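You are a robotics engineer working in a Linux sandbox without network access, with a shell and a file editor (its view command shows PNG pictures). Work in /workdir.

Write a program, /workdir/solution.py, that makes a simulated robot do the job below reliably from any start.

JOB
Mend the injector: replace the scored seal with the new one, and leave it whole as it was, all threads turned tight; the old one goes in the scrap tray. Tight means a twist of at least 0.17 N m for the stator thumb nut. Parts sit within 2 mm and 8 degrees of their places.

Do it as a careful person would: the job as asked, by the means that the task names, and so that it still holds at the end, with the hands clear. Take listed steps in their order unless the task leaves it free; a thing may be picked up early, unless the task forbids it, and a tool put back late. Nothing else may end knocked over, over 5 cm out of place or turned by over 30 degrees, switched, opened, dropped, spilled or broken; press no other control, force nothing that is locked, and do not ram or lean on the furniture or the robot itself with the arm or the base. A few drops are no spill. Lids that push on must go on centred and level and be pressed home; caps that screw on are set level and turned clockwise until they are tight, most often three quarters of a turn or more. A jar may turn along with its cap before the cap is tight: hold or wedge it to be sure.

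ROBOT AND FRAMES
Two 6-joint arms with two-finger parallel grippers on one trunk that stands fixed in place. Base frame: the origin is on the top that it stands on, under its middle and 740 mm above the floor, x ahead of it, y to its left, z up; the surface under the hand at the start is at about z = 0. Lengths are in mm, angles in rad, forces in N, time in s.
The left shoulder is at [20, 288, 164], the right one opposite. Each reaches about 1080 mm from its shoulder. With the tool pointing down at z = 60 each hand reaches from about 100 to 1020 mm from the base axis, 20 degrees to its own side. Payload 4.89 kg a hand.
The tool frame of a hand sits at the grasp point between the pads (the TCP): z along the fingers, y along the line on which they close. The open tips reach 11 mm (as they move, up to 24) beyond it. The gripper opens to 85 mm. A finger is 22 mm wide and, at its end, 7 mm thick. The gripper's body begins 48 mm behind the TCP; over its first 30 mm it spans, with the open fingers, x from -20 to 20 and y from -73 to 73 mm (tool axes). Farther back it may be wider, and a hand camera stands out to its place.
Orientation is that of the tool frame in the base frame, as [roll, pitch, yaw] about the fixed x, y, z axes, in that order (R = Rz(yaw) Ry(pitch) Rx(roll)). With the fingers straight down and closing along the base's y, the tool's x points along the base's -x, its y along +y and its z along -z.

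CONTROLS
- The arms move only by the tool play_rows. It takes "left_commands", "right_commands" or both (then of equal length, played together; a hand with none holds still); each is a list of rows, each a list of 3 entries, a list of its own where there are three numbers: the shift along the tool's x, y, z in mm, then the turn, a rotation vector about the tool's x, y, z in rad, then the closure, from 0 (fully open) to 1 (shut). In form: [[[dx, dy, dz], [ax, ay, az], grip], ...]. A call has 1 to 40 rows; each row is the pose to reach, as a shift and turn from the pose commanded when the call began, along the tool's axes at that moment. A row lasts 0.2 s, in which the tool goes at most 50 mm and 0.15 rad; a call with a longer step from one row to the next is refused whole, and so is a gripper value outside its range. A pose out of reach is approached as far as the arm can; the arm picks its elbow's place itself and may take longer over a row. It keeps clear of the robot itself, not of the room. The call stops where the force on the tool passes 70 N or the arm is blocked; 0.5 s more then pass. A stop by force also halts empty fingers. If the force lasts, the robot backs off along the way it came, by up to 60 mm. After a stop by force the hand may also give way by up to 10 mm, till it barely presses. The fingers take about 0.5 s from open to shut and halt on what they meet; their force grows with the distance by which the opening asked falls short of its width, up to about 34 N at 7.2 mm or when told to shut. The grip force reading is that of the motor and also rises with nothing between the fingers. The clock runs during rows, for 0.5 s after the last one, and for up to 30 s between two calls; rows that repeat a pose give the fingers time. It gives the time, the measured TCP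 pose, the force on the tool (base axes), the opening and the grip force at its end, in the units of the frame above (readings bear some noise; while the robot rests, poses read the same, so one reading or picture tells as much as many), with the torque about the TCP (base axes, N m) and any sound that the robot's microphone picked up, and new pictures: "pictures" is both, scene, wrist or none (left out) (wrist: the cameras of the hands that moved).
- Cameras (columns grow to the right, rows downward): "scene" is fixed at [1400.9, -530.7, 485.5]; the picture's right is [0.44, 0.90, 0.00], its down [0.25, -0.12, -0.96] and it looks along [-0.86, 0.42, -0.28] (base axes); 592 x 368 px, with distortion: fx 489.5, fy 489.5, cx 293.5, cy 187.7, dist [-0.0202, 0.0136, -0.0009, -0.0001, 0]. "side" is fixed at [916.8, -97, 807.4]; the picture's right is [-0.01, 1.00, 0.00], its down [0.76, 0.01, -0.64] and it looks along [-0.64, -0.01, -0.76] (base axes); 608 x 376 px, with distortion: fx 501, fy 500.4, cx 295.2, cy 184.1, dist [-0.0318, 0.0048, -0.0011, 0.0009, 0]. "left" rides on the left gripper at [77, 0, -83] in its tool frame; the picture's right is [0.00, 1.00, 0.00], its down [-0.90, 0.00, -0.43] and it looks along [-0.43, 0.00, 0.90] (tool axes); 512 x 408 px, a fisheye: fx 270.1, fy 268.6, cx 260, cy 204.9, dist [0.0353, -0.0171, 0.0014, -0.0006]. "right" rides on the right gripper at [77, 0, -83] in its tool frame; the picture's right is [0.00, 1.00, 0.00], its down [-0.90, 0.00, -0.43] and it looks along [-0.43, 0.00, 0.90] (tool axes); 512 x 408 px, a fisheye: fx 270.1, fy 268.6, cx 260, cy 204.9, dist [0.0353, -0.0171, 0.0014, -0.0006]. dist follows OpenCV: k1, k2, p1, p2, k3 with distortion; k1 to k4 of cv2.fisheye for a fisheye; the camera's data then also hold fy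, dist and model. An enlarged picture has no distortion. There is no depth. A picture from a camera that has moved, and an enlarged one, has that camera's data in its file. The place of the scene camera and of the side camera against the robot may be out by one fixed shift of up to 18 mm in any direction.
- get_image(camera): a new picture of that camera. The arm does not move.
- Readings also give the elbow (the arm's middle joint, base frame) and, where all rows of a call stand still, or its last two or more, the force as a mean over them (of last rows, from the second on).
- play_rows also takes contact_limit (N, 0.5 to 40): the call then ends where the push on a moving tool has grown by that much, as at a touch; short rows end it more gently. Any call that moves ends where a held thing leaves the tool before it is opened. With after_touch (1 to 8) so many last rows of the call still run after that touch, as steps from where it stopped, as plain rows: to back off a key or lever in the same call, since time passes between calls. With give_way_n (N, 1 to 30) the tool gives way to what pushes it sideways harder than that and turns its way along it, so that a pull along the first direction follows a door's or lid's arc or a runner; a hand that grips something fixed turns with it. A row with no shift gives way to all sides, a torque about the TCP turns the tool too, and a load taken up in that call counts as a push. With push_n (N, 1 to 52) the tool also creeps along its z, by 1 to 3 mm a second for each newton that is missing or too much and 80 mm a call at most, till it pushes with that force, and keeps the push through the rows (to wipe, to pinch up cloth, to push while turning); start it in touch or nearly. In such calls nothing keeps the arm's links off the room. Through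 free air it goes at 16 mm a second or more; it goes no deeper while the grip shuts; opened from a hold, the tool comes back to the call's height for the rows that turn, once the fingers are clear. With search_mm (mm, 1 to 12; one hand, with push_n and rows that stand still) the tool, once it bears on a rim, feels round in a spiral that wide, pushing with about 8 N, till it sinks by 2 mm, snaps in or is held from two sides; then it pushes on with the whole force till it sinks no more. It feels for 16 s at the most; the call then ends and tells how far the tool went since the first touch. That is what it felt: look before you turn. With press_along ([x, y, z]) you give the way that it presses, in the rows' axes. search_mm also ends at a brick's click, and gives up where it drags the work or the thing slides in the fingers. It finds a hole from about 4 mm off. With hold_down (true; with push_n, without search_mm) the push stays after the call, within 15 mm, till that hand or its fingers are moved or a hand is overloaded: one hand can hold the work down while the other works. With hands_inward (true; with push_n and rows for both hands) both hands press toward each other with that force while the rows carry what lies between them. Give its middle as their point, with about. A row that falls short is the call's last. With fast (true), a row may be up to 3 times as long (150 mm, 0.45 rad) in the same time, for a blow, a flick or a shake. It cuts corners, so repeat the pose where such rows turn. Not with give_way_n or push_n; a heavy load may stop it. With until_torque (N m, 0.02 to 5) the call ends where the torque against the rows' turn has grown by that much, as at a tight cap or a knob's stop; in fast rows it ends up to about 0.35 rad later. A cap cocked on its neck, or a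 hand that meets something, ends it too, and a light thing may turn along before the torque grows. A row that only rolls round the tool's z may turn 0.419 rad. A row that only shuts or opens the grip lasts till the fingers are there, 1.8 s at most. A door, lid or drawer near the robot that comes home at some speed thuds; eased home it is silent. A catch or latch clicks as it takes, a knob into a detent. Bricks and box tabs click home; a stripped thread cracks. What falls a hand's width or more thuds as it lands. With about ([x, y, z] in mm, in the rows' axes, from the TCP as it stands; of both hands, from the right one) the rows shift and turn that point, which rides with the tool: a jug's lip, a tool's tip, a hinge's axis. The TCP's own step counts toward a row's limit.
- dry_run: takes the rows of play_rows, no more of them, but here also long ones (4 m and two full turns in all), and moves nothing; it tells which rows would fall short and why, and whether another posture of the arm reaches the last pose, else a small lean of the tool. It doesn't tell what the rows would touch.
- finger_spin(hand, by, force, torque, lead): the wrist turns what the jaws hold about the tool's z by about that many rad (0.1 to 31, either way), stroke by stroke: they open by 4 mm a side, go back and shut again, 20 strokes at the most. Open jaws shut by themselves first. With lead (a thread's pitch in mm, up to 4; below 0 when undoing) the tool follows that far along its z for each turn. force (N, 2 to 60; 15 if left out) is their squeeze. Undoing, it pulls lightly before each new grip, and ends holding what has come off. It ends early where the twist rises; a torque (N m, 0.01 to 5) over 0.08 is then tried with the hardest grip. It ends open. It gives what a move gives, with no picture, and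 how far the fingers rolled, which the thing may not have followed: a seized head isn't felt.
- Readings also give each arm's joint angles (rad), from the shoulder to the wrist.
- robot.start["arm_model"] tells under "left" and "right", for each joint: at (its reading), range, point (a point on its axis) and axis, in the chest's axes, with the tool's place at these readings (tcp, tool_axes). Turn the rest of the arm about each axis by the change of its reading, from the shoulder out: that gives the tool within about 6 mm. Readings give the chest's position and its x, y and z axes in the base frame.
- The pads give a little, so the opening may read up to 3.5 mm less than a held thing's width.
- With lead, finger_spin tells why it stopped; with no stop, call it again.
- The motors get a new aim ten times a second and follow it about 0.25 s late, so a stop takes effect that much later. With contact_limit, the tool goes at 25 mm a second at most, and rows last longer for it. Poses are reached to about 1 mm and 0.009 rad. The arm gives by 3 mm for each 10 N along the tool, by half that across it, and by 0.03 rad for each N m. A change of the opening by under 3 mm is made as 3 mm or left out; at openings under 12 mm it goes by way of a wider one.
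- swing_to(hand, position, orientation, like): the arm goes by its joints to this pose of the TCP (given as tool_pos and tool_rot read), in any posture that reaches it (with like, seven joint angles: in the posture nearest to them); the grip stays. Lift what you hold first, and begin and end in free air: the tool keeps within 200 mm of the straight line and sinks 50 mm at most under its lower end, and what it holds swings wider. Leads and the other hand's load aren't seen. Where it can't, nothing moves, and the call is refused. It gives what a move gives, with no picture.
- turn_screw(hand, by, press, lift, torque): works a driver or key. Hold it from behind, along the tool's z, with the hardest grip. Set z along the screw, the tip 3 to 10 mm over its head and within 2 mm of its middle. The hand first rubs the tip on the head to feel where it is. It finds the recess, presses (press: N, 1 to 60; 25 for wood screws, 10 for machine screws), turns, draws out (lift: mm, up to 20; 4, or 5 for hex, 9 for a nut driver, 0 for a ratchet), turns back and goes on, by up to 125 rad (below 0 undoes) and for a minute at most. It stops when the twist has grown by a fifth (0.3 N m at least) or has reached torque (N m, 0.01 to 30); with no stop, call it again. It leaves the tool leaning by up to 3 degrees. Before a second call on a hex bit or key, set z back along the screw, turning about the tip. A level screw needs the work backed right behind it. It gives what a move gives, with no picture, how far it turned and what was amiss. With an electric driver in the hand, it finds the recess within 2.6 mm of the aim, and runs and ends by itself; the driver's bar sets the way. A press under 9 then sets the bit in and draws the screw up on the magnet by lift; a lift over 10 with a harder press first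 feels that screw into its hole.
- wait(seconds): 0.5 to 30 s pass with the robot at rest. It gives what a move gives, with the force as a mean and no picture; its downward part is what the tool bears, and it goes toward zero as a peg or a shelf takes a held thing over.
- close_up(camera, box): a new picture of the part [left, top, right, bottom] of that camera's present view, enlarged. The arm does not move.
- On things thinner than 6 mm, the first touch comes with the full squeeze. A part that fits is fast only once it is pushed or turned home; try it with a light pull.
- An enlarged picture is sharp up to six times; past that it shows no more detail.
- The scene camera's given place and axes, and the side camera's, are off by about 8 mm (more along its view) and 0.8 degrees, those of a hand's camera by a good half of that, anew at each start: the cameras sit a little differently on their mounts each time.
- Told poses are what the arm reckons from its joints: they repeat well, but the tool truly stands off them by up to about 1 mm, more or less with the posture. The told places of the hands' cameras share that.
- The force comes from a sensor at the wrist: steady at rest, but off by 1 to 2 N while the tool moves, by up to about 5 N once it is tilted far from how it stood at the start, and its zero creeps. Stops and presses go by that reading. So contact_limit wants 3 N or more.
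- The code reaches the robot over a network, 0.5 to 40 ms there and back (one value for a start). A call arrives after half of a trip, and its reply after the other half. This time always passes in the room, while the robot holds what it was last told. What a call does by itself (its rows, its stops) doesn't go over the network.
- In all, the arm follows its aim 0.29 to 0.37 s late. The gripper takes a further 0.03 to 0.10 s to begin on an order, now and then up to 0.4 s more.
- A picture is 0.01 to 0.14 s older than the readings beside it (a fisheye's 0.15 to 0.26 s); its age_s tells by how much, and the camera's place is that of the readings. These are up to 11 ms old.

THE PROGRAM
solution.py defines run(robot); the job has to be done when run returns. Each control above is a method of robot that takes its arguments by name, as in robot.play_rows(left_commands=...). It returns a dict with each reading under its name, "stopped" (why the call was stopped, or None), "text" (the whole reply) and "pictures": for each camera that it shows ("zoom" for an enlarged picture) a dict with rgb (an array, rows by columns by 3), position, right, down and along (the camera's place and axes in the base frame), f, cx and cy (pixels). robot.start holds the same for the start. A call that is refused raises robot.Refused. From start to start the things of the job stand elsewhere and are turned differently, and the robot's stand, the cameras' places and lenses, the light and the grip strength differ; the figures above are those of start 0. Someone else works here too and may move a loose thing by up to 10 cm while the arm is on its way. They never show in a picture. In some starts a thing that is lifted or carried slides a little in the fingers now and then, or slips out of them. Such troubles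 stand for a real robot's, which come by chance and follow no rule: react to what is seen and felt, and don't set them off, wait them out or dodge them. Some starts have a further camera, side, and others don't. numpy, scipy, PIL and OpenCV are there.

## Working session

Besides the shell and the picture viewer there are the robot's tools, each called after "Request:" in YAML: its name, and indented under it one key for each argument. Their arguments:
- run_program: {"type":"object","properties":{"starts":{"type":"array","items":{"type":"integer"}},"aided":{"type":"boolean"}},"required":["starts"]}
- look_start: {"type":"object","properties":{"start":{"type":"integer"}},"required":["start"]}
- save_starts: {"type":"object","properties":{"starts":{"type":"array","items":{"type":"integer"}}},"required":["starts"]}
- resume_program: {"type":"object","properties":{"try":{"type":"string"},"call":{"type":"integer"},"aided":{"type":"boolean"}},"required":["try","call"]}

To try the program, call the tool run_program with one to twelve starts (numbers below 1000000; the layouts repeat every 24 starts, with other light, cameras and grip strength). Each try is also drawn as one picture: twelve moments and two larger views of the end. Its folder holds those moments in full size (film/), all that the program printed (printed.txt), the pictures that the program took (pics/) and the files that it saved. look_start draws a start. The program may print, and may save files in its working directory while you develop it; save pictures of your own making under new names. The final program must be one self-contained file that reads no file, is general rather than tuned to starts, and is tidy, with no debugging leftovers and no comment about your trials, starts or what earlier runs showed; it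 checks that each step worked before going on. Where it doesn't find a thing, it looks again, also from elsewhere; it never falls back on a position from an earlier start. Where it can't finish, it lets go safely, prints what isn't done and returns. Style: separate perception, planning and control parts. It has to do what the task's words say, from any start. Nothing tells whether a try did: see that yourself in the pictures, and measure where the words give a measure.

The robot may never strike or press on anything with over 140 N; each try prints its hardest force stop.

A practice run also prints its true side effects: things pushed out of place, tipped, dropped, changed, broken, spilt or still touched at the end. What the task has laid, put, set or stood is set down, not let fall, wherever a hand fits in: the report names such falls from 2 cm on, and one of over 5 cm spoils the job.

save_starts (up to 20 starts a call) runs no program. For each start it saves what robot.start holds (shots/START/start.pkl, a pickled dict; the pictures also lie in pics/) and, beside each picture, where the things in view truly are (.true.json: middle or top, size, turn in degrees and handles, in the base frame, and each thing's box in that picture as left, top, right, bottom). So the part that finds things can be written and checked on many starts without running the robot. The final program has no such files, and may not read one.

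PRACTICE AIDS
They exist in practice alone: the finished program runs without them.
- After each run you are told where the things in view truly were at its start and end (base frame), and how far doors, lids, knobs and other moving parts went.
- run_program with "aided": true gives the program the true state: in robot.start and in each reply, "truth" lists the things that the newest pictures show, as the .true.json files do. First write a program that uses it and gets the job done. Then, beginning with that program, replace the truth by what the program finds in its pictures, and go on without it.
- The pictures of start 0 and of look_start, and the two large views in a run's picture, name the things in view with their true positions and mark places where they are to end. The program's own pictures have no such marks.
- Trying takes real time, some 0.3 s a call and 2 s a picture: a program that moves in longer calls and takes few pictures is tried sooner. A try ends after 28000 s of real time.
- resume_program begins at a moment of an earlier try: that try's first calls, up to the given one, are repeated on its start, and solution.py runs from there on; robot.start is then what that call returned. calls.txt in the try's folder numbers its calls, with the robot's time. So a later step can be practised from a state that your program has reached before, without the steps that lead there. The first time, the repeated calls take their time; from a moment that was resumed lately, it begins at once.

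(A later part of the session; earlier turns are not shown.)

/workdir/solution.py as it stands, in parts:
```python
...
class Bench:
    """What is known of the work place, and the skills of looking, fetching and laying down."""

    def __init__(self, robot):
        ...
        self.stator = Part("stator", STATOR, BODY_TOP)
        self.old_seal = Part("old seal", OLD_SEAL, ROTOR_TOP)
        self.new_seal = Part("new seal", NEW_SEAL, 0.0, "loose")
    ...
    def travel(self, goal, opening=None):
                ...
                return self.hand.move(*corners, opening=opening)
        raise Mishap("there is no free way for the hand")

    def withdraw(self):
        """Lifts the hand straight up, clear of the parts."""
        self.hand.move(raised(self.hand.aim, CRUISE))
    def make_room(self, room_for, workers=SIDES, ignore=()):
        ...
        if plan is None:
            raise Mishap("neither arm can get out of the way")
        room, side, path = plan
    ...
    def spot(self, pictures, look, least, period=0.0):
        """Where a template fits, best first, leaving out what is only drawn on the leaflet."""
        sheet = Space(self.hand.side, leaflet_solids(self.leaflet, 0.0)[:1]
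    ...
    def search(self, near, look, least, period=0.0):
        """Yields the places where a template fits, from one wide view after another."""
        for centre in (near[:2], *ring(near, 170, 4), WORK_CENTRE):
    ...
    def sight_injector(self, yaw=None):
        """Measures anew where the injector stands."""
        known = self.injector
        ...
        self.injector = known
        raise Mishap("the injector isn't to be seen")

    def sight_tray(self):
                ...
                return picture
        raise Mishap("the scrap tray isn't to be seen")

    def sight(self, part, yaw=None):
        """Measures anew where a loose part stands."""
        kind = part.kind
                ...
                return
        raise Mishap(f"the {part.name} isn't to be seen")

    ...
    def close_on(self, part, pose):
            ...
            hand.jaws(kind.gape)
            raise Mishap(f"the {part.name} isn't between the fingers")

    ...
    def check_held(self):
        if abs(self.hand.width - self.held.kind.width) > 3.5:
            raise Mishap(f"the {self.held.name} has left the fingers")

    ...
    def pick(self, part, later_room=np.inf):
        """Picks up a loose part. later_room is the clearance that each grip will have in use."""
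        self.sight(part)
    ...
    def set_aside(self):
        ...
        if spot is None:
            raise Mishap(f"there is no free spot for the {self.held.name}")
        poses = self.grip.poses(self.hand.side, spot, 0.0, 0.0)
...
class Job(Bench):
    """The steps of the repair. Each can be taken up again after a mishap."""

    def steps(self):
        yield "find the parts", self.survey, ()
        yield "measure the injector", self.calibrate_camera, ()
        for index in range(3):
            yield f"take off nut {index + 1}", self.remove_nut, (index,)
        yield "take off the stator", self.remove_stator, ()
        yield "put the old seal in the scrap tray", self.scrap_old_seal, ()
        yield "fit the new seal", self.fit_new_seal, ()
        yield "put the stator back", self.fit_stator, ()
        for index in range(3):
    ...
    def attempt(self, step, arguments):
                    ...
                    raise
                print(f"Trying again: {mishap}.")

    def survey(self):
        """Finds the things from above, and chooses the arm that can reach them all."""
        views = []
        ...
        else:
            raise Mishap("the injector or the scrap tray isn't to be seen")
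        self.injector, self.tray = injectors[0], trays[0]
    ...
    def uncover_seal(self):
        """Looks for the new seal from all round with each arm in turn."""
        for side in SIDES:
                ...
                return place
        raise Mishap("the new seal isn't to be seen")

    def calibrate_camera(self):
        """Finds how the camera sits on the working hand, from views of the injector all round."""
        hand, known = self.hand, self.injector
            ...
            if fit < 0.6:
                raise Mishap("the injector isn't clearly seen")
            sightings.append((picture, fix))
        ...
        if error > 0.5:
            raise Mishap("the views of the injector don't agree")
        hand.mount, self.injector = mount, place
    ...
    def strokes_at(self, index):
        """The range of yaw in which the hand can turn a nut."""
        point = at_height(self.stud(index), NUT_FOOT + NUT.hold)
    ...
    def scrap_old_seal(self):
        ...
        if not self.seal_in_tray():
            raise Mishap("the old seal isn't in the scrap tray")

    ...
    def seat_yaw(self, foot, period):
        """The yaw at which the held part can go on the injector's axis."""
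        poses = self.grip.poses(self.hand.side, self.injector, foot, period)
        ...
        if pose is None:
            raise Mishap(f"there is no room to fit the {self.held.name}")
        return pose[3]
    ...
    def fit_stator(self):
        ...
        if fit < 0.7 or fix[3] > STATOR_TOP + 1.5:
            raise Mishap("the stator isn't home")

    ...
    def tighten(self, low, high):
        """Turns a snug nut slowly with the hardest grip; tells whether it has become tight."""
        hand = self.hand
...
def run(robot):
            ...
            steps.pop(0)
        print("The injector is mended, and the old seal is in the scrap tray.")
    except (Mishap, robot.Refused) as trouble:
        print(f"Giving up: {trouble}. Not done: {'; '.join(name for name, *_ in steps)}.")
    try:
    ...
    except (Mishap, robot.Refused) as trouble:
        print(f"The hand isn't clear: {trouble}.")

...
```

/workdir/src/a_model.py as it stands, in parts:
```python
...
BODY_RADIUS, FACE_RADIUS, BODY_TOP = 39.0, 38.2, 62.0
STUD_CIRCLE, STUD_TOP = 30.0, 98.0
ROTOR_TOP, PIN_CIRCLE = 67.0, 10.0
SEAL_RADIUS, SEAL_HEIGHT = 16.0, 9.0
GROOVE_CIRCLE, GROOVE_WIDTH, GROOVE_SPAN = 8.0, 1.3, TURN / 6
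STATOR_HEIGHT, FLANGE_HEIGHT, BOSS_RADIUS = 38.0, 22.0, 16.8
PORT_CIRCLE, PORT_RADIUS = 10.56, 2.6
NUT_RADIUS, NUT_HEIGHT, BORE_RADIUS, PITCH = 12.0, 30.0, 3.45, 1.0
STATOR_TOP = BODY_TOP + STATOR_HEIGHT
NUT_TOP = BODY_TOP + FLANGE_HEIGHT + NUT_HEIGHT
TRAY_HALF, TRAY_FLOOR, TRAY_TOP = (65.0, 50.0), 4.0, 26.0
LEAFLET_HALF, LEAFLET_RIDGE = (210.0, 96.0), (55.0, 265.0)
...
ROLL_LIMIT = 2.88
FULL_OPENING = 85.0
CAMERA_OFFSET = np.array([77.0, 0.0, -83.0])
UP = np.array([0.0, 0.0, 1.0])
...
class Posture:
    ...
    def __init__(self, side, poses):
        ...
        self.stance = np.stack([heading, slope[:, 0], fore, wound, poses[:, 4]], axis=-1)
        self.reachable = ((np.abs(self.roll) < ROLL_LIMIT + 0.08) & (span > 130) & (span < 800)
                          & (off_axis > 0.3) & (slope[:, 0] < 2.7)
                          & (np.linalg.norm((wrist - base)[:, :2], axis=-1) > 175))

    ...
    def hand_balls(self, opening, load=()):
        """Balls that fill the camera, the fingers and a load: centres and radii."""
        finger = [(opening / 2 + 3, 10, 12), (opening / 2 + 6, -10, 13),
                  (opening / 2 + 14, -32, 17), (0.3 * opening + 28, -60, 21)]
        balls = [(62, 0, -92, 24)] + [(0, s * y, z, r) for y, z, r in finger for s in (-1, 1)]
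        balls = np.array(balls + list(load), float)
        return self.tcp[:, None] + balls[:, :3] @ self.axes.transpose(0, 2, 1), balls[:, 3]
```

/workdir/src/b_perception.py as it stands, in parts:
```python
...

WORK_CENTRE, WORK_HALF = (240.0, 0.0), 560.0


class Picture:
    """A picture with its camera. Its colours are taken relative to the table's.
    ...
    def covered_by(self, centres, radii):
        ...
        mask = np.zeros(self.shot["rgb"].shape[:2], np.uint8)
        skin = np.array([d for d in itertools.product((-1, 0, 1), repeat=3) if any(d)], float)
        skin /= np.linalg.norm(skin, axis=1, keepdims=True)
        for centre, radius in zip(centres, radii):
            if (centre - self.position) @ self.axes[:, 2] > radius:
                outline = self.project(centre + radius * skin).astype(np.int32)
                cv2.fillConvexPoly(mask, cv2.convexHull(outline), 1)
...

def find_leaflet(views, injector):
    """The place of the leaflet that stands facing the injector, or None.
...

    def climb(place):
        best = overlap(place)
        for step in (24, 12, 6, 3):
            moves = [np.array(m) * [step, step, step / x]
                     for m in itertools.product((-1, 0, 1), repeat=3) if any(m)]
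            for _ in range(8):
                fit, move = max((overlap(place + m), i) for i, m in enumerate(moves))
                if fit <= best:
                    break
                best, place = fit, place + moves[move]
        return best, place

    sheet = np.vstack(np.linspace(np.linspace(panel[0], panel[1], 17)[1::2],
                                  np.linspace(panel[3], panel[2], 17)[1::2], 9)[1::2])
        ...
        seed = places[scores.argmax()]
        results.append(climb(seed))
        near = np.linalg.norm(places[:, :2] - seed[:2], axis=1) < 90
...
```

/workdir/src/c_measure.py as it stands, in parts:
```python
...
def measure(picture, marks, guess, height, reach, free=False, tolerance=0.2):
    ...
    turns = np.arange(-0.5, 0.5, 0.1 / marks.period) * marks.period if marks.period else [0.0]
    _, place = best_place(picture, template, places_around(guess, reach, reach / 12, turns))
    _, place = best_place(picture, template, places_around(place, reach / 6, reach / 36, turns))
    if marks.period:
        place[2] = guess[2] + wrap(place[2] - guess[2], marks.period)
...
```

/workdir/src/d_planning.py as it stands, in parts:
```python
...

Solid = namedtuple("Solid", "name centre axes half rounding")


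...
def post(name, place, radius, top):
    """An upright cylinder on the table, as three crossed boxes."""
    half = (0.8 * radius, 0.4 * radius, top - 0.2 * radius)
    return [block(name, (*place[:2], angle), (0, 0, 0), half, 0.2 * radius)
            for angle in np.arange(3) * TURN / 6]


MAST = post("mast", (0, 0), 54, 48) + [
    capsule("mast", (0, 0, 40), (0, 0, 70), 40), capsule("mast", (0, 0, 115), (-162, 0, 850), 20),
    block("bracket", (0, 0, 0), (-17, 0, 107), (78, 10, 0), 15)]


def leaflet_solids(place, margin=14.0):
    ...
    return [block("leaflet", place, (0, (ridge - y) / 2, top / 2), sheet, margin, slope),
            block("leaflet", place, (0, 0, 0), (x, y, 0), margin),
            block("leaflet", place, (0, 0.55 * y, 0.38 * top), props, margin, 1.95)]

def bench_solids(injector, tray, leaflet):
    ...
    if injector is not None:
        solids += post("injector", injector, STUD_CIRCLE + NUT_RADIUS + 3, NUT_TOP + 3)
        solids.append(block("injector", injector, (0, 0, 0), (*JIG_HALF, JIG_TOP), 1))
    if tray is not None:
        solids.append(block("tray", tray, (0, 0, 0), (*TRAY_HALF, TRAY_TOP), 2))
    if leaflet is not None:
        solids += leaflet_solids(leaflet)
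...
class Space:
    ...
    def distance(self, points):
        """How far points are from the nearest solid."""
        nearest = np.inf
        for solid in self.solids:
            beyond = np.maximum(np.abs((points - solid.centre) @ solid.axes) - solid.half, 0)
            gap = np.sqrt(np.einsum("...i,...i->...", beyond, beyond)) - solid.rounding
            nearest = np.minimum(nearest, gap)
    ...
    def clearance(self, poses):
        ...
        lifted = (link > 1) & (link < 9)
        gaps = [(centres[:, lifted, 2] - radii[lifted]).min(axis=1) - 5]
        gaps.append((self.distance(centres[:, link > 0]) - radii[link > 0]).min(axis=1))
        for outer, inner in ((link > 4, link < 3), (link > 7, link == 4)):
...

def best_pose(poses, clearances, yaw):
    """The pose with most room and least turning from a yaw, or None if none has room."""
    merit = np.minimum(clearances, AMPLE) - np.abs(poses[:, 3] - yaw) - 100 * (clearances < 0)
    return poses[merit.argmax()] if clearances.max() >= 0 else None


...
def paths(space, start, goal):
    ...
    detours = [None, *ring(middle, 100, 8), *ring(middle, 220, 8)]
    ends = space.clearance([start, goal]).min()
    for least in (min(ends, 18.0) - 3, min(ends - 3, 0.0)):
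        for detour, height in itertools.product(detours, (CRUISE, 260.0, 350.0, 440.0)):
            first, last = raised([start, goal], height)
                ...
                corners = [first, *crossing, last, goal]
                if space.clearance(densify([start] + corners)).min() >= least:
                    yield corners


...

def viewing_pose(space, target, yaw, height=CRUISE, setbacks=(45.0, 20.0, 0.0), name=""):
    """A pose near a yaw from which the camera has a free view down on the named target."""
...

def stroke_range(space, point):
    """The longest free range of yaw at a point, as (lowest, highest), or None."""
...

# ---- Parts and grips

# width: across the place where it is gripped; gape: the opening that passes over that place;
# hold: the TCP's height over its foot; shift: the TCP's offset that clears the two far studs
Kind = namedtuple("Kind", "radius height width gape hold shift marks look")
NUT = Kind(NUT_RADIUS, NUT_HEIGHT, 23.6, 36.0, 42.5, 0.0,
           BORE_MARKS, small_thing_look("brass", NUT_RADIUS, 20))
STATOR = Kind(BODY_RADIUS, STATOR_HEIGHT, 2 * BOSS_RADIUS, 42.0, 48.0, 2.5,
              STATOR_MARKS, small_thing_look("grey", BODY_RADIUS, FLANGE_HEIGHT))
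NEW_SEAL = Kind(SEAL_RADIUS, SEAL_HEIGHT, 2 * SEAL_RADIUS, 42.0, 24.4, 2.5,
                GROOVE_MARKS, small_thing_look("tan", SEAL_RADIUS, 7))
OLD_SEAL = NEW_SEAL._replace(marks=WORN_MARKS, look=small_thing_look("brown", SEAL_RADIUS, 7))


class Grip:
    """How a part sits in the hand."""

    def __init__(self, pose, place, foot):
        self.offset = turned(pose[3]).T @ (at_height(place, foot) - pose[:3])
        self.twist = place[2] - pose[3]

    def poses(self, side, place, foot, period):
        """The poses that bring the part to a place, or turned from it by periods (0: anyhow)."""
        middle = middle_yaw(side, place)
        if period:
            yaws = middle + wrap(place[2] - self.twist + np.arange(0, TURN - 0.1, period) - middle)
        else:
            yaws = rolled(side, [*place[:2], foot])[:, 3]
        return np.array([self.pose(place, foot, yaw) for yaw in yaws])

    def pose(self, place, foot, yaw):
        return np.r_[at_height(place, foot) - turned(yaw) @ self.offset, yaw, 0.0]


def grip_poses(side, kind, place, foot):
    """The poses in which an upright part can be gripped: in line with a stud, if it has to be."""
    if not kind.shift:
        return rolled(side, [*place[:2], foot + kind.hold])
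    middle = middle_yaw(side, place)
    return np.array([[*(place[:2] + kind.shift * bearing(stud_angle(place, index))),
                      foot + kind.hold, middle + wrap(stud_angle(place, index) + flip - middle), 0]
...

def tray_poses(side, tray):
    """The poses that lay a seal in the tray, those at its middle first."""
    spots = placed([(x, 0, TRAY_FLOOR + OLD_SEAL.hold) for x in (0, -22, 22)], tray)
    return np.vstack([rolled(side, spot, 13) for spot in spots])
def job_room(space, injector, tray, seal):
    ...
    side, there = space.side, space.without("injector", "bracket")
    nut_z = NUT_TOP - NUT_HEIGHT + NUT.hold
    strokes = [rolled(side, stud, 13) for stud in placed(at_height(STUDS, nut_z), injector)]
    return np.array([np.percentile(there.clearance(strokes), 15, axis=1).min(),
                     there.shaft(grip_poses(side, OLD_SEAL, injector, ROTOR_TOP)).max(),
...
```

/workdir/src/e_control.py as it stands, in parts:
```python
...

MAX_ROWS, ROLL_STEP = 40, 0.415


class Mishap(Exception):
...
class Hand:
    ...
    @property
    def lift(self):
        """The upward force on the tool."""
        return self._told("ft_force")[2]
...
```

```bash
cd /workdir
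cat > /tmp/v.py <<'E'
import sys; sys.path.insert(0,'/workdir/tools')
from ld import *
for d in sorted(glob.glob('runs/01[78]_start*')):
    r=d[5:]; L=log(r)
    g=[nums(l.split('[')[1])[2] for l in L if 'jaws<close_on<pick<fit_new_seal' in l]
    if not g: continue
    g=g[-1]
    i=[i for i,l in enumerate(L) if 'check_grip<mate<fit_new_seal' in l][-1]; v=nums(L[i+1])
    out=['inhand dxyz',np.array([v[4]-v[0],v[5]-v[1],v[7]-v[3]]).round(1)]
    for l in L:
        if 'feel<mate<fit_new_seal' in l: out.append('T%.1f'%(nums(l.split('[')[1])[2]-g))
        if ' strain<fit_new_seal' in l:
            F=nums(l.split('[')[2]); out.append('%.1f:%.0f/%.0f'%(nums(l.split('[')[1])[2]-g,F[2],np.hypot(*F[:2])))
    i=[i for i,l in enumerate(L) if 'close_view<look_at<fit_new_seal' in l][0]; v=nums(L[i+1])
    print(r[-2:],*out,'top',v[7],'| nut tries',sum('feel<mate<fit_nut' in l for l in L),'stator',sum('feel<mate<fit_stator' in l for l in L), [round(nums(L[i+2])[7]-100,1) for i,l in enumerate(L) if 'close_view<look_at<sight_injector<fit_stator' in l and 'PORT' in L[i+1]])
E
python3 /tmp/v.py
```

```text
24 inhand dxyz [-0.4 -0.1 -1. ] T69.2 69.2:8/2 67.3:11/2 66.8:15/3 66.7:22/5 66.7:0/3 top 74.9 | nut tries 7 stator 1 [-1.5]
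27 inhand dxyz [ 0.9  0.7 -0.6] T69.7 69.7:9/3 67.8:12/2 67.1:17/3 67.0:24/3 67.0:0/4 top 75.72 | nut tries 5 stator 1 [-0.6]
35 inhand dxyz [-0.4 -0.3 -0.6] T68.9 68.7:6/2 67.2:7/1 67.1:13/4 67.0:22/8 67.0:0/0 top 75.16 | nut tries 3 stator 1 [-1.3]
44 inhand dxyz [-0.4  0.2 -0.8] T69.2 69.2:5/2 67.3:10/0 67.2:17/3 66.1:23/4 66.1:0/3 top 74.87 | nut tries 11 stator 1 [-1.1]
25 inhand dxyz [ 0.  -0.9 -1.3] T69.8 69.8:9/4 69.1:15/4 67.3:17/3 67.2:24/5 67.2:-1/5 top 74.74 | nut tries 3 stator 1 [-1.6]
26 inhand dxyz [ 1.5  0.4 -0.4] T71.0 T70.7 69.9:6/4 69.6:13/7 69.4:20/9 69.4:1/3 top 78.32 | nut tries 0 stator 0 []
28 inhand dxyz [ 1.3 -0.2  0.2] T69.7 69.7:8/2 68.8:13/3 67.0:15/2 66.9:22/4 66.9:0/3 top 76.05 | nut tries 3 stator 1 [-0.6]
29 inhand dxyz [ 0.3  0.5 -0.1] T70.8 T71.2 T69.8 69.7:4/5 68.8:11/7 67.9:13/7 67.9:21/11 67.9:-1/5 top 76.43 | nut tries 3 stator 1 [0.3]
31 inhand dxyz [-0.8  0.6 -0.2] T69.7 69.7:8/2 68.6:13/3 67.1:15/2 67.1:23/5 67.1:1/3 top 75.77 | nut tries 3 stator 1 [-0.4]
33 inhand dxyz [ 0.2  0.3 -0.6] T69.9 69.8:8/2 69.5:15/3 67.0:16/3 67.0:22/4 66.9:-0/4 top 74.93 | nut tries 3 stator 1 [-1.0]
34 inhand dxyz [-1.1  0.4 -1.2] T69.6 69.5:5/3 68.3:10/4 66.9:12/4 66.8:20/5 66.8:-3/4 top 75.69 | nut tries 8 stator 1 [-1.0]
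36 inhand dxyz [ 0.8  0.  -0.6] T69.4 69.3:10/3 67.8:13/4 67.6:20/3 67.6:0/3 top 76.06 | nut tries 3 stator 1 [-0.4]
38 inhand dxyz [ 0.1 -0.3 -0.6] T69.6 69.6:8/1 69.2:14/2 67.0:15/1 67.0:22/1 67.0:0/5 top 75.28 | nut tries 3 stator 1 [-0.9]
```

```bash
cd /workdir && cat > /tmp/v.py <<'E'
import sys; sys.path.insert(0,'/workdir/tools')
from ld import *
load(globals())
ims=[]
for r in ['017_start24','017_start27','018_start25']:
    for n,ms in shots(r,'check_grip<mate<fit_nut')[:1]:
        p=pic(globals(),r,n); v=nums(ms[0]); top=np.array([v[4],v[5],v[7]])
        im=bgr(p).copy()
        for rad,z,c in [(12,0,(0,0,255)),(12,-16,(0,255,0)),(12,-14,(255,0,0)),(7,-30,(0,0,255))]:
            for q in p.project(top+circle(rad,z,60)): cv2.circle(im,tuple(q.round().astype(int)),1,c,-1)
        ims+= [im]
        ims+= [cv2.cvtColor((p.planes['brass']*255).astype(np.uint8),cv2.COLOR_GRAY2BGR)]
mont(ims[::2]+ims[1::2],3,'/workdir/view/a.png',0.85)
E
python3 /tmp/v.py
```

```text
(no output)
```

View /workdir/view/a.png

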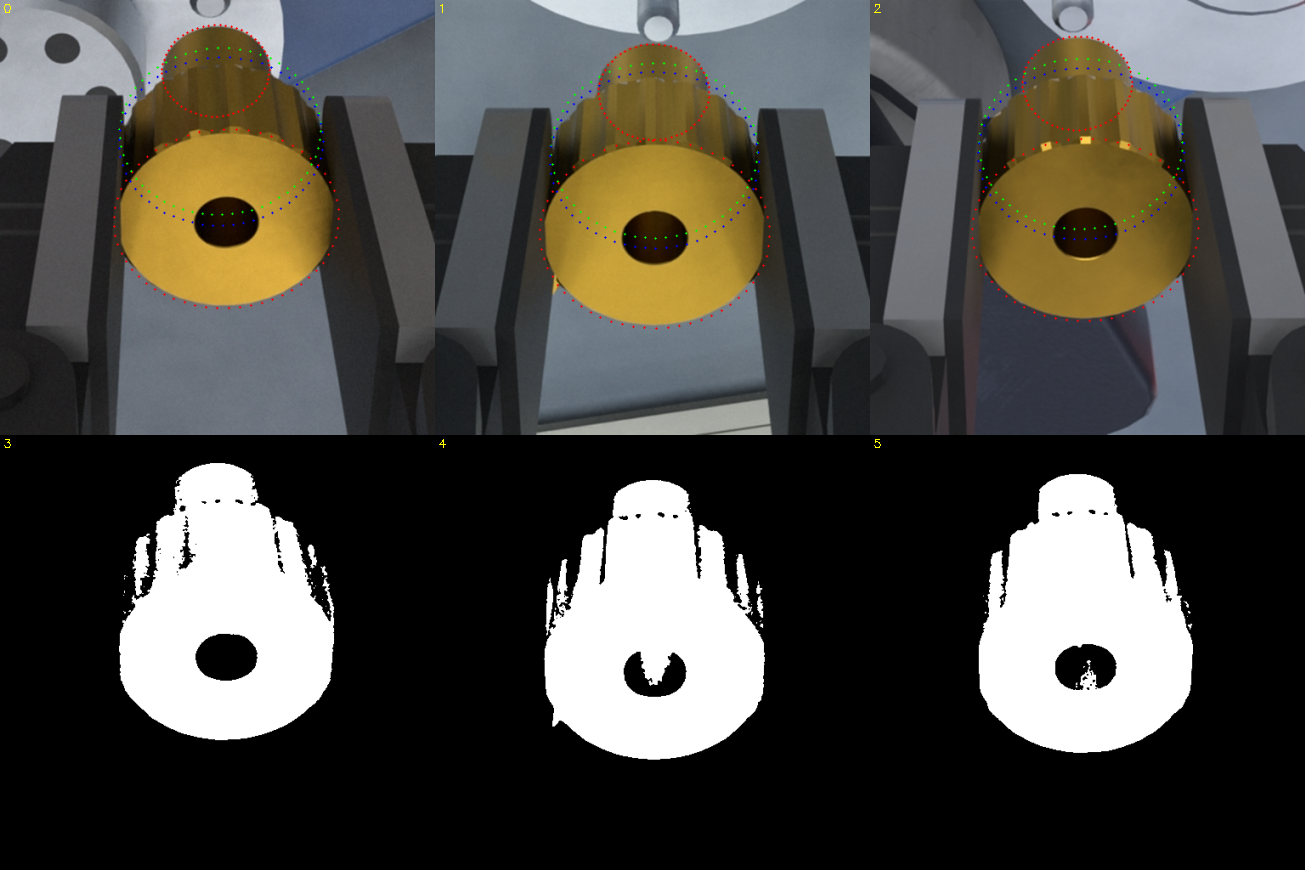

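```bash
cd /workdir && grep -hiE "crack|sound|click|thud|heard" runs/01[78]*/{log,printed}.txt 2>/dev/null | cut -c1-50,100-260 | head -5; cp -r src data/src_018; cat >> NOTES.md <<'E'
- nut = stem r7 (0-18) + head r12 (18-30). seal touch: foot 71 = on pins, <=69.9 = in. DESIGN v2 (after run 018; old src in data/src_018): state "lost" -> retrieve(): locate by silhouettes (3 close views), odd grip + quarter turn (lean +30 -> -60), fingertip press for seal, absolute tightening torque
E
python3 - <<'E'
import sys; sys.path.insert(0,'tools')
from ed import sub
A='src/a_model.py'
sub(A,'''STUD_CIRCLE, STUD_TOP = 30.0, 98.0
ROTOR_TOP, PIN_CIRCLE = 67.0, 10.0''','''STUD_CIRCLE, STUD_RADIUS, STUD_TOP = 30.0, 3.0, 98.0
ROTOR_TOP, PIN_TOP = 67.0, 71.0''')
sub(A,'GROOVE_SPAN = 8.0, 1.3','GROOVE_SPAN = 7.96, 1.3')
sub(A,'PORT_RADIUS = 10.56, 2.6','PORT_RADIUS = 10.5, 2.6')
sub(A,'''PITCH = 12.0, 30.0, 3.45, 1.0
''','''PITCH = 12.0, 30.0, 3.45, 1.0
STEM_RADIUS, STEM_HEIGHT = 7.0, 18.0
''')
sub(A,'''NUT_TOP = BODY_TOP + FLANGE_HEIGHT + NUT_HEIGHT
''','''NUT_FOOT = BODY_TOP + FLANGE_HEIGHT
NUT_TOP = NUT_FOOT + NUT_HEIGHT
''')
sub(A,'''FULL_OPENING = 85.0
''','''FULL_OPENING, FINGER_REACH, PAD_HALF_WIDTH, PAD_THICKNESS = 85.0, 22.6, 11.0, 7.0
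''')
sub(A,'''        self.reachable = ((np.abs(self.roll) < ROLL_LIMIT + 0.08) & (span > 130) & (span < 800)
                          & (off_axis > 0.3) & (slope[:, 0] < 2.7)
''','''        self.reachable = ((span > 130) & (span < 800) & (off_axis > 0.3) & (slope[:, 0] < 2.7)
''')
sub(A,'''        finger = [(opening / 2 + 3, 10, 12), (opening / 2 + 6, -10, 13),
                  (opening / 2 + 14, -32, 17), (0.3 * opening + 28, -60, 21)]
        balls = [(62, 0, -92, 24)] + [(0, s * y, z, r) for y, z, r in finger for s in (-1, 1)]
''','''        finger = [(0, opening / 2 + 6, -10, 13), (0, opening / 2 + 14, -32, 17),
                  (0, 0.3 * opening + 28, -60, 21)]
        finger += itertools.product(np.linspace(-PAD_HALF_WIDTH, PAD_HALF_WIDTH, 5),
                                    opening / 2 + np.linspace(0, PAD_THICKNESS, 3),
                                    (FINGER_REACH, 8), (0,))
        balls = [(62, 0, -92, 24)] + [(x, s * y, z, r) for x, y, z, r in finger for s in (-1, 1)]
''')

B='src/b_perception.py'
sub(B,'''    def climb(place):
        best = overlap(place)
        for step in (24, 12, 6, 3):
            moves = [np.array(m) * [step, step, step / x]
                     for m in itertools.product((-1, 0, 1), repeat=3) if any(m)]
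            for _ in range(8):
                fit, move = max((overlap(place + m), i) for i, m in enumerate(moves))
                if fit <= best:
                    break
                best, place = fit, place + moves[move]
        return best, place

''','')
sub(B,'results.append(climb(seed))','results.append(climb(overlap, seed, NEIGHBOURS * [24, 24, 24 / x]))')
sub(B,'''def find_leaflet(''','''def climb(merit, point, moves):
    """A peak of a function, as (value, point), by moves that get smaller and smaller."""
    best = merit(point)
    for scale in (1, 1 / 2, 1 / 4, 1 / 8):
        for _ in range(10):
            values = [merit(point + scale * move) for move in moves]
            if max(values) <= best:
                break
            best, point = max(values), point + scale * moves[np.argmax(values)]
    return best, point


def find_leaflet(''')
sub(B,'''        skin = np.array([d for d in itertools.product((-1, 0, 1), repeat=3) if any(d)], float)
        skin /= np.linalg.norm(skin, axis=1, keepdims=True)
''','')
sub(B,'radius * skin)','radius * DIRECTIONS)')
sub(B,'''(240.0, 0.0), 560.0
''','''(240.0, 0.0), 560.0
NEIGHBOURS = np.array([d for d in itertools.product((-1.0, 0.0, 1.0), repeat=3) if any(d)])
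DIRECTIONS = NEIGHBOURS / np.linalg.norm(NEIGHBOURS, axis=1, keepdims=True)
''')

C='src/c_measure.py'
sub(C,'''    _, place = best_place(picture, template, places_around(guess, reach, reach / 12, turns))
    _, place = best_place(picture, template, places_around(place, reach / 6, reach / 36, turns))
''','''    step = min(reach / 12, 2.0)
    _, place = best_place(picture, template, places_around(guess, reach, step, turns))
    _, place = best_place(picture, template, places_around(place, 2 * step, step / 3, turns))
''')
s=open(C).read().rstrip('\n')+'''


# ---- Silhouettes, for parts that may lie anyhow

def across(axis):
    """Two unit vectors square to an axis, as rows."""
    return np.linalg.svd(axis[None])[2][1:]


def silhouette(picture, shape, centre, axis):
    """The mask of a shape: cylinders (radius, from, to) along an axis through a centre."""
    rim = ring((0.0, 0.0), 1.0, 20) @ across(axis)
    mask = np.zeros(picture.shot["rgb"].shape[:2], np.uint8)
    for radius, *ends in shape:
        pixels = picture.project(np.vstack([centre + end * axis + radius * rim for end in ends]))
        cv2.fillConvexPoly(mask, cv2.convexHull((8 * pixels).astype(np.int32)), 1, shift=3)
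    return mask


def find_blob(views, near, reach):
    """The point over a patch of the bench that lies best inside all masks, or None.

    views are pairs of a picture and a mask in it.
    """
    points = np.array([at_height(grid(near, reach, 3), z) for z in range(4, 140, 3)])
    inside = np.min([picture.read(cv2.blur(mask.astype(np.float32), (65, 65)), points)
                     for picture, mask in views], axis=0)
    return points.reshape(-1, 3)[inside.argmax()] if inside.max() > 0.35 else None


def fit_shape(views, shape, centre):
    """The centre and axis at which a shape best covers the masks, and the share of overlap."""
    size = max(np.hypot(radius, end) for radius, *ends in shape for end in ends)
    views = [(picture, (mask & picture.covered_by([centre], [size + 12])).astype(np.uint8))
             for picture, mask in views]

    def overlap(point):
        axis = point[3:] / np.linalg.norm(point[3:])
        masks = [(silhouette(picture, shape, point[:3], axis), mask) for picture, mask in views]
        return np.mean([cv2.countNonZero(a & b) / (cv2.countNonZero(a | b) + 1) for a, b in masks])

    middle = np.average([sum(ends) / 2 for _, *ends in shape], weights=[r * r for r, *_ in shape])
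    seeds = sorted((np.r_[centre - middle * axis, axis] for axis in DIRECTIONS), key=overlap)
    moves = np.vstack([np.eye(6), -np.eye(6)]) * [2, 2, 3, 0.25, 0.25, 0.25]
    fit, point = max((climb(overlap, seed, moves) for seed in seeds[-5:]), key=lambda peak: peak[0])
    return point[:3], point[3:] / np.linalg.norm(point[3:]), fit


'''
open(C,'w').write(s)

D='src/d_planning.py'
sub(D,'''Solid = namedtuple("Solid", "name centre axes half rounding")
''','''# half holds a box's three half sizes, or a cylinder's radius and half length
Solid = namedtuple("Solid", "name centre axes half rounding")
''')
sub(D,'''    """An upright cylinder on the table, as three crossed boxes."""
    half = (0.8 * radius, 0.4 * radius, top - 0.2 * radius)
    return [block(name, (*place[:2], angle), (0, 0, 0), half, 0.2 * radius)
            for angle in np.arange(3) * TURN / 6]


MAST = post("mast", (0, 0), 54, 48) + [
    capsule("mast", (0, 0, 40), (0, 0, 70), 40), capsule("mast", (0, 0, 115), (-162, 0, 850), 20),
    block("bracket", (0, 0, 0), (-17, 0, 107), (78, 10, 0), 15)]
''','''    """An upright cylinder on the table."""
    return Solid(name, at_height(place, 0.0), np.eye(3), (radius - 2, top - 2), 2.0)


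MAST = [post("mast", (0, 0), 54, 48), capsule("mast", (0, 0, 40), (0, 0, 70), 40),
        capsule("mast", (0, 0, 115), (-162, 0, 850), 20),
        block("bracket", (0, 0, 0), (-17, 0, 107), (78, 10, 0), 15)]
''')
sub(D,'''            block("leaflet", place, (0, 0, 0), (x, y, 0), margin),
''','''            block("leaflet", place, (0, 0, 3 - margin), (x, y, 0), margin),
''')
sub(D,'''        solids += post("injector", injector, STUD_CIRCLE + NUT_RADIUS + 3, NUT_TOP + 3)
        solids.append(block("injector", injector, (0, 0, 0), (*JIG_HALF, JIG_TOP), 1))
    if tray is not None:
        solids.append(block("tray", tray, (0, 0, 0), (*TRAY_HALF, TRAY_TOP), 2))
''','''        solids += [block("injector", injector, (0, 0, 0), (*JIG_HALF, JIG_TOP - 1), 1),
                   post("injector", injector, BODY_RADIUS, BODY_TOP),
                   post("injector", injector, SEAL_RADIUS, ROTOR_TOP)]
        solids += [post("injector", stud, STUD_RADIUS, STUD_TOP)
                   for stud in placed(at_height(STUDS, 0.0), injector)]
    if tray is not None:
        x, y = np.subtract(TRAY_HALF, 3)
        for way in (-1, 1):
            solids += [block("tray", tray, (way * x, 0, 0), (0, y, TRAY_TOP - 3), 4),
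                       block("tray", tray, (0, way * y, 0), (x, 0, TRAY_TOP - 3), 4)]
''')
sub(D,'''        nearest = np.inf
        for solid in self.solids:
            beyond = np.maximum(np.abs((points - solid.centre) @ solid.axes) - solid.half, 0)
''','''        nearest = np.full(np.shape(points)[:-1], np.inf)
        for solid in self.solids:
            local = np.abs((points - solid.centre) @ solid.axes)
            if len(solid.half) == 2:
                local = np.stack([np.hypot(local[..., 0], local[..., 1]), local[..., 2]], axis=-1)
            beyond = np.maximum(local - solid.half, 0)
''')
sub(D,'''        gaps = [(centres[:, lifted, 2] - radii[lifted]).min(axis=1) - 5]
''','''        gaps = [(centres[:, lifted, 2] - radii[lifted]).min(axis=1) - 5,
                2 * AMPLE + 500 * (ROLL_LIMIT - np.abs(posture.roll))]
''')
sub(D,'''def best_pose(poses, clearances, yaw):
    """The pose with most room and least turning from a yaw, or None if none has room."""
    merit = np.minimum(clearances, AMPLE) - np.abs(poses[:, 3] - yaw) - 100 * (clearances < 0)
    return poses[merit.argmax()] if clearances.max() >= 0 else None
''','''def ranked(poses, rooms, yaw, merits=0.0):
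    """The poses that have room, those with most room and merit and least turn from a yaw first."""
    merits = merits + np.minimum(rooms, AMPLE) - np.abs(poses[:, 3] - yaw)
    return [poses[index] for index in np.argsort(-merits) if rooms[index] >= 0]
''')
sub(D,'''    ends = space.clearance([start, goal]).min()
    for least in (min(ends, 18.0) - 3, min(ends - 3, 0.0)):
''','''    at_start, at_goal = space.clearance([start, goal])
    for wanted in (15.0, 6.0, 0.0):
''')
sub(D,'''                if space.clearance(densify([start] + corners)).min() >= least:
                    yield corners
''','''                rooms = space.clearance(densify([start] + corners))
                ramp = 2.0 * np.arange(len(rooms)) - 4
                least = np.minimum(wanted, np.minimum(at_start + ramp, at_goal + ramp[::-1]))
                if np.all(rooms >= least):
                    yield corners
''')
s=open(D).read()
a=s.index('def viewing_pose('); b=s.index('def stroke_range(')
s=s[:a]+'''def viewing_poses(space, target, yaw, height=CRUISE, setbacks=(45.0, 20.0, 0.0), name=""):
    """Poses from which the camera has a free view down on the named target, best first."""
    poses, merits = [], []
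    for rank, setback in enumerate(setbacks):
        turn = np.vstack([rolled(space.side, [*target[:2], height]), [*target[:2], height, yaw, 0]])
        turn[:, :2] -= setback * bearing(turn[:, 3])
        poses.append(turn)
        merits.append(-2.0 * rank - 5 * np.abs(turn[:, 3] - yaw))
    poses, merits = np.vstack(poses), np.concatenate(merits)
    eyes = poses[:, :3] + tool_axes(poses) @ CAMERA_OFFSET
    sight = space.without(name).distance(np.linspace(eyes, target, 12)[:-1]).min(axis=0)
    return ranked(poses, np.minimum(space.clearance(poses), 15), yaw,
                  merits + np.minimum(sight, AMPLE))


'''+s[b:]
a=s.index('# ---- Parts and grips'); b=s.index('def tray_poses(')
s=s[:a]+'''# ---- Parts and grips

class Kind:
    """A kind of part: cylinders (radius, top) one over the other, gripped by the uppermost.

    Its centre is the middle of that cylinder. In its usual grip the TCP is at the height hold
    over its foot, and off its axis by a shift that lets the fingers pass the studs.
    """

    def __init__(self, cylinders, hold, shift, colour, marks):
        self.cylinders, self.hold, self.shift = cylinders, hold, shift
        self.colour, self.marks = colour, marks
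        radii, tops = zip(*cylinders)
        bottoms = (0.0, *tops[:-1])
        self.radius, self.height, self.width = max(radii), tops[-1], 2 * radii[-1]
        self.gape, self.centre = self.width + 10, (bottoms[-1] + tops[-1]) / 2
        self.shape = [(radius, bottom - self.centre, top - self.centre)
                      for radius, bottom, top in zip(radii, bottoms, tops)]
        self.look = small_thing_look(colour, self.radius, 0.7 * self.height)


NUT = Kind([(STEM_RADIUS, STEM_HEIGHT), (NUT_RADIUS, NUT_HEIGHT)], 42.5, 0.0, "brass", BORE_MARKS)
STATOR = Kind([(BODY_RADIUS, FLANGE_HEIGHT), (BOSS_RADIUS, STATOR_HEIGHT)], 48.0, 2.5, "grey",
              STATOR_MARKS)
NEW_SEAL = Kind([(SEAL_RADIUS, SEAL_HEIGHT)], 24.4, 2.5, "tan", GROOVE_MARKS)
OLD_SEAL = Kind([(SEAL_RADIUS, SEAL_HEIGHT)], 24.4, 2.5, "brown", WORN_MARKS)
LEAN_RANGE = (-1.15, 0.6)


def righting(pose, axis):
    """The lean that brings a gripped part nearest to upright, and the quarter turns then left."""
    if abs(axis @ tool_axes(pose)[:, 1]) > 0.7:
        return 0.0, 1
    tip = np.arctan2(axis[:2] @ bearing(pose[3]), axis[2])
    leans = [(pose[4] + wrap(turns * TURN / 4 - tip), abs(turns)) for turns in (0, 1, -1, 2)]
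    return next(option for option in leans if LEAN_RANGE[0] <= option[0] <= LEAN_RANGE[1])


class Grip:
    """How a part sits in the hand, and how the hand has to lean to set it down."""

    def __init__(self, kind, pose, centre, angle, axis=UP):
        self.offset = (centre - pose[:3]) @ tool_axes(pose)
        self.twist = angle - pose[3]
        lean, quarters = righting(pose, axis)
        self.lean = lean if abs(lean) > 0.04 else 0.0
        self.rest = (kind.centre, kind.radius, kind.height - kind.centre)[quarters]
        self.level = not (quarters or self.lean)
        size = min(kind.radius, 12.0)
        self.load = [(*(self.offset + [*xy, self.rest - size]), size)
                     for xy in ring((0, 0), kind.radius - size, 8)]

    def centre(self, pose):
        return pose[:3] + tool_axes(pose) @ self.offset

    def pose(self, place, foot, yaw):
        pose = np.array([*place[:2], foot + self.rest, yaw, self.lean])
        pose[:3] -= tool_axes(pose) @ self.offset
        return pose

    def poses(self, side, place, foot, period):
        """The poses that bring the part to a place, or turned from it by periods (0: anyhow)."""
        middle = middle_yaw(side, place)
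        if period:
            yaws = middle + wrap(place[2] - self.twist + np.arange(0, TURN - 0.1, period) - middle)
        else:
            yaws = rolled(side, [*place[:2], foot])[:, 3]
        return np.array([self.pose(place, foot, yaw) for yaw in yaws])


def grip_poses(side, kind, place, foot):
    """The usual grips on an upright part: in line with a stud, if they have to be."""
    if not kind.shift:
        return rolled(side, [*place[:2], foot + kind.hold])
    middle = middle_yaw(side, place)
    return np.array([[*(place[:2] + kind.shift * bearing(stud_angle(place, index))),
                      foot + kind.hold, middle + wrap(stud_angle(place, index) + flip - middle), 0]
                     for index in range(3) for flip in (0.0, np.pi)])


def odd_grips(side, kind, centre, axis, by_ends=False):
    """The poses in which a part that lies anyhow can be gripped, and the merit of each."""
    middle, heading = middle_yaw(side, centre), np.arctan2(axis[1], axis[0])
    yaws = middle + wrap(heading + np.arange(36) * TURN / 36 - middle)
    poses, merits = [], []
    for yaw, depth, aside in itertools.product(yaws, (7.0, 4.5, 2.5, 0.0), (0, -2.5, 2.5, -5, 5)):
        askew = abs(axis[:2] @ bearing(yaw + TURN / 4))
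        askew = np.sqrt(max(1 - askew ** 2, 0.0)) if by_ends else askew
        tip = np.arctan2(axis[:2] @ bearing(yaw), axis[2])
        leans = [tip] if abs(tip) < LEAN_RANGE[1] else []
        for lean in leans + ([] if kind is STATOR else [-0.5, -0.25, 0.0, 0.25, 0.5]):
            pose = np.array([*centre, yaw, lean])
            pose[:3] -= tool_axes(pose) @ [aside, 0.0, FINGER_REACH - depth]
            tips = pose[2] - FINGER_REACH * np.cos(lean) - PAD_HALF_WIDTH * abs(np.sin(lean))
            if askew < 0.35 and tips > 0.8:
                set_down, quarters = righting(pose, axis)
                poses.append(pose)
                merits.append(1.5 * depth - 0.5 * abs(aside) - 30 * askew - 30 * quarters
                              - 5 * abs(set_down))
    return np.reshape(poses, (-1, 5)), np.array(merits)


'''+s[b:]
open(D,'w').write(s)
sub(D,'''    """The poses that lay a seal in the tray, those at its middle first."""
''','''    """The poses that lay a seal in the tray."""
''')
sub(D,'''    nut_z = NUT_TOP - NUT_HEIGHT + NUT.hold
    strokes = [rolled(side, stud, 13) for stud in placed(at_height(STUDS, nut_z), injector)]
''','''    nuts = placed(at_height(STUDS, NUT_FOOT + NUT.hold), injector)
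    strokes = [rolled(side, nut, 13) for nut in nuts]
''')

E_='src/e_control.py'
sub(E_,'''        rows = [[[float(v) for v in shift], [float(v) for v in turn],
                 float(1 - opening / FULL_OPENING)] for shift, turn, opening in rows]
        self.reply = self.robot.play_rows(**{f"{self.side}_commands": rows}, **options)
        return self.reply["stopped"]
''','''        self.reply = self.robot.play_rows(**self._commands(rows), **options)
        return self.reply["stopped"]
''')
sub(E_,'''    def _play(self''','''    def _commands(self, rows):
        return {f"{self.side}_commands": [
            [[float(v) for v in shift], [float(v) for v in turn], float(1 - opening / FULL_OPENING)]
            for shift, turn, opening in rows]}

    def _rows(self, poses):
        """A row for each pose, with turns that run on past half a turn."""
        rows, turn, to_tool = [], np.zeros(3), self.aim_axes.T
        for pose in poses:
            short = Rotation.from_matrix(to_tool @ tool_axes(pose)).as_rotvec()
            long = short * (1 - TURN / max(np.linalg.norm(short), 1e-9))
            turn = short if np.linalg.norm(short - turn) <= np.linalg.norm(long - turn) else long
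            rows.append((to_tool @ (pose[:3] - self.aim[:3]), turn, self.opening))
        return rows

    def _play(self''')
sub(E_,'''        for first in range(0, len(poses), MAX_ROWS):
            batch, to_tool = poses[first:first + MAX_ROWS], self.aim_axes.T
            stopped = self._play([(to_tool @ (pose[:3] - self.aim[:3]),
                                   Rotation.from_matrix(to_tool @ tool_axes(pose)).as_rotvec(),
                                   self.opening) for pose in batch], **options)
''','''        while len(poses):
            near = [abs(pose[3] - self.aim[3]) < 2.0 for pose in poses[:MAX_ROWS]]
            count = (near + [False]).index(False)
            batch, poses = poses[:count], poses[count:]
            stopped = self._play(self._rows(batch), **options)
''')
sub(E_,'36.0, 0.13)','36.0, 0.12)')
sub(E_,'''        to_tool = self.aim_axes.T
        rows = [[(to_tool @ (pose[:3] - self.aim[:3])).tolist(),
                 Rotation.from_matrix(to_tool @ tool_axes(pose)).as_rotvec().tolist(),
                 1 - self.opening / FULL_OPENING] for pose in poses]
        return "fall short" not in self.robot.dry_run(**{f"{self.side}_commands": rows})["text"]
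''','''        return "fall short" not in self.robot.dry_run(**self._commands(self._rows(poses)))["text"]
''')
sub(E_,'''    def lift(self):
        """The upward force on the tool."""
        return self._told("ft_force")[2]
''','''    def twist(self):
        """The torque with which the hand turns what it holds clockwise."""
        return -self._told("wrist_torque")[2]
''')
sub(E_,'''    def jaws(self''','''    def press(self, force):
        """Pushes down with a force, giving way to the sides, and eases off again."""
        for _ in range(10):
            push = self._told("ft_force")
            if push[2] > force:
                break
            if np.linalg.norm(push[:2]) > 3:
                self.aim_shift(SIDE_GIVE * push[:2])
            self.strain(self.aim[2] - 3)
        self.strain(self.pose[2])

    def jaws(self''')
sub(E_,'''            if np.linalg.norm(push[:2]) > 3:
                self.aim_shift(SIDE_GIVE * push[:2])
            self.strain(self.aim[2] - 3)
''','''            self.strain(self.aim[2] - 3, SIDE_GIVE * push[:2] * (np.linalg.norm(push[:2]) > 3))
''')
sub(E_,'''    def strain(self, height):
        """Aims straight up or down at a height, against whatever resists."""
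        goal = np.r_[self.aim[:2], height, self.aim[3:]]
''','''    def strain(self, height, aside=(0.0, 0.0)):
        """Aims up or down at a height, against whatever resists."""
        goal = np.r_[self.aim[:2] + aside, height, self.aim[3:]]
''')
sub(E_,'''40, 0.415
''','''40, 0.415
SIDE_GIVE = 0.12    # mm for each newton
''')
E
cat > src/f_job.py <<'E'
# ======================================================================================
# Skills
# ======================================================================================

TRIES = 8


class Part:
    """A part and what is known of it. It is "fitted", "loose", "held" or "lost".

    seat is where its foot belongs, in the injector's frame; a loose part stands at place and foot.
    """

    def __init__(self, name, kind, seat, state="fitted"):
        self.name, self.kind, self.seat, self.state = name, kind, np.array(seat), state
        self.place, self.foot = None, 0.0


class Bench:
    """What is known of the work place, and the skills of looking, fetching and laying down."""

    def __init__(self, robot):
        self.hands = {side: Hand(robot, side) for side in SIDES}
        self.hand = self.hands["left"]
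        self.injector = self.tray = self.leaflet = None
        self.nuts = [Part(f"{rank} nut", NUT, (*stud, NUT_FOOT))
                     for rank, stud in zip(("first", "second", "third"), STUDS)]
        self.stator = Part("stator", STATOR, (0, 0, BODY_TOP))
        self.old_seal = Part("old seal", OLD_SEAL, (0, 0, ROTOR_TOP))
        self.new_seal = Part("new seal", NEW_SEAL, (0, 0, ROTOR_TOP), "loose")
        self.parts = [*self.nuts, self.stator, self.old_seal, self.new_seal]
        self.held = self.grip = None
        self.area = grid(WORK_CENTRE, WORK_HALF, 10)
        self.bare = np.zeros(self.area.shape[:2], bool)

    def seat_of(self, part):
        return np.r_[placed(part.seat, self.injector)[:2], self.injector[2]]

    def standing(self):
        """The parts whose whereabouts are known, each with its place and the height of its foot."""
        for part in self.parts:
            if part.state == "fitted" and self.injector is not None:
                yield part, self.seat_of(part), part.seat[2]
            elif part.state == "loose" and part.place is not None:
                yield part, part.place, part.foot

    # ---- Moving

    def solids(self):
        solids = bench_solids(self.injector, self.tray, self.leaflet)
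        for part, place, foot in self.standing():
            name = "injector" if part.state == "fitted" else part.name
            solids += [post(name, place, radius, foot + top) for radius, top in part.kind.cylinders]
        return solids

    def space(self, opening=None):
        idle = self.hands[other_side(self.hand.side)]
        solids = self.solids() + arm_solids(idle.side, idle.aim)
        if self.held:
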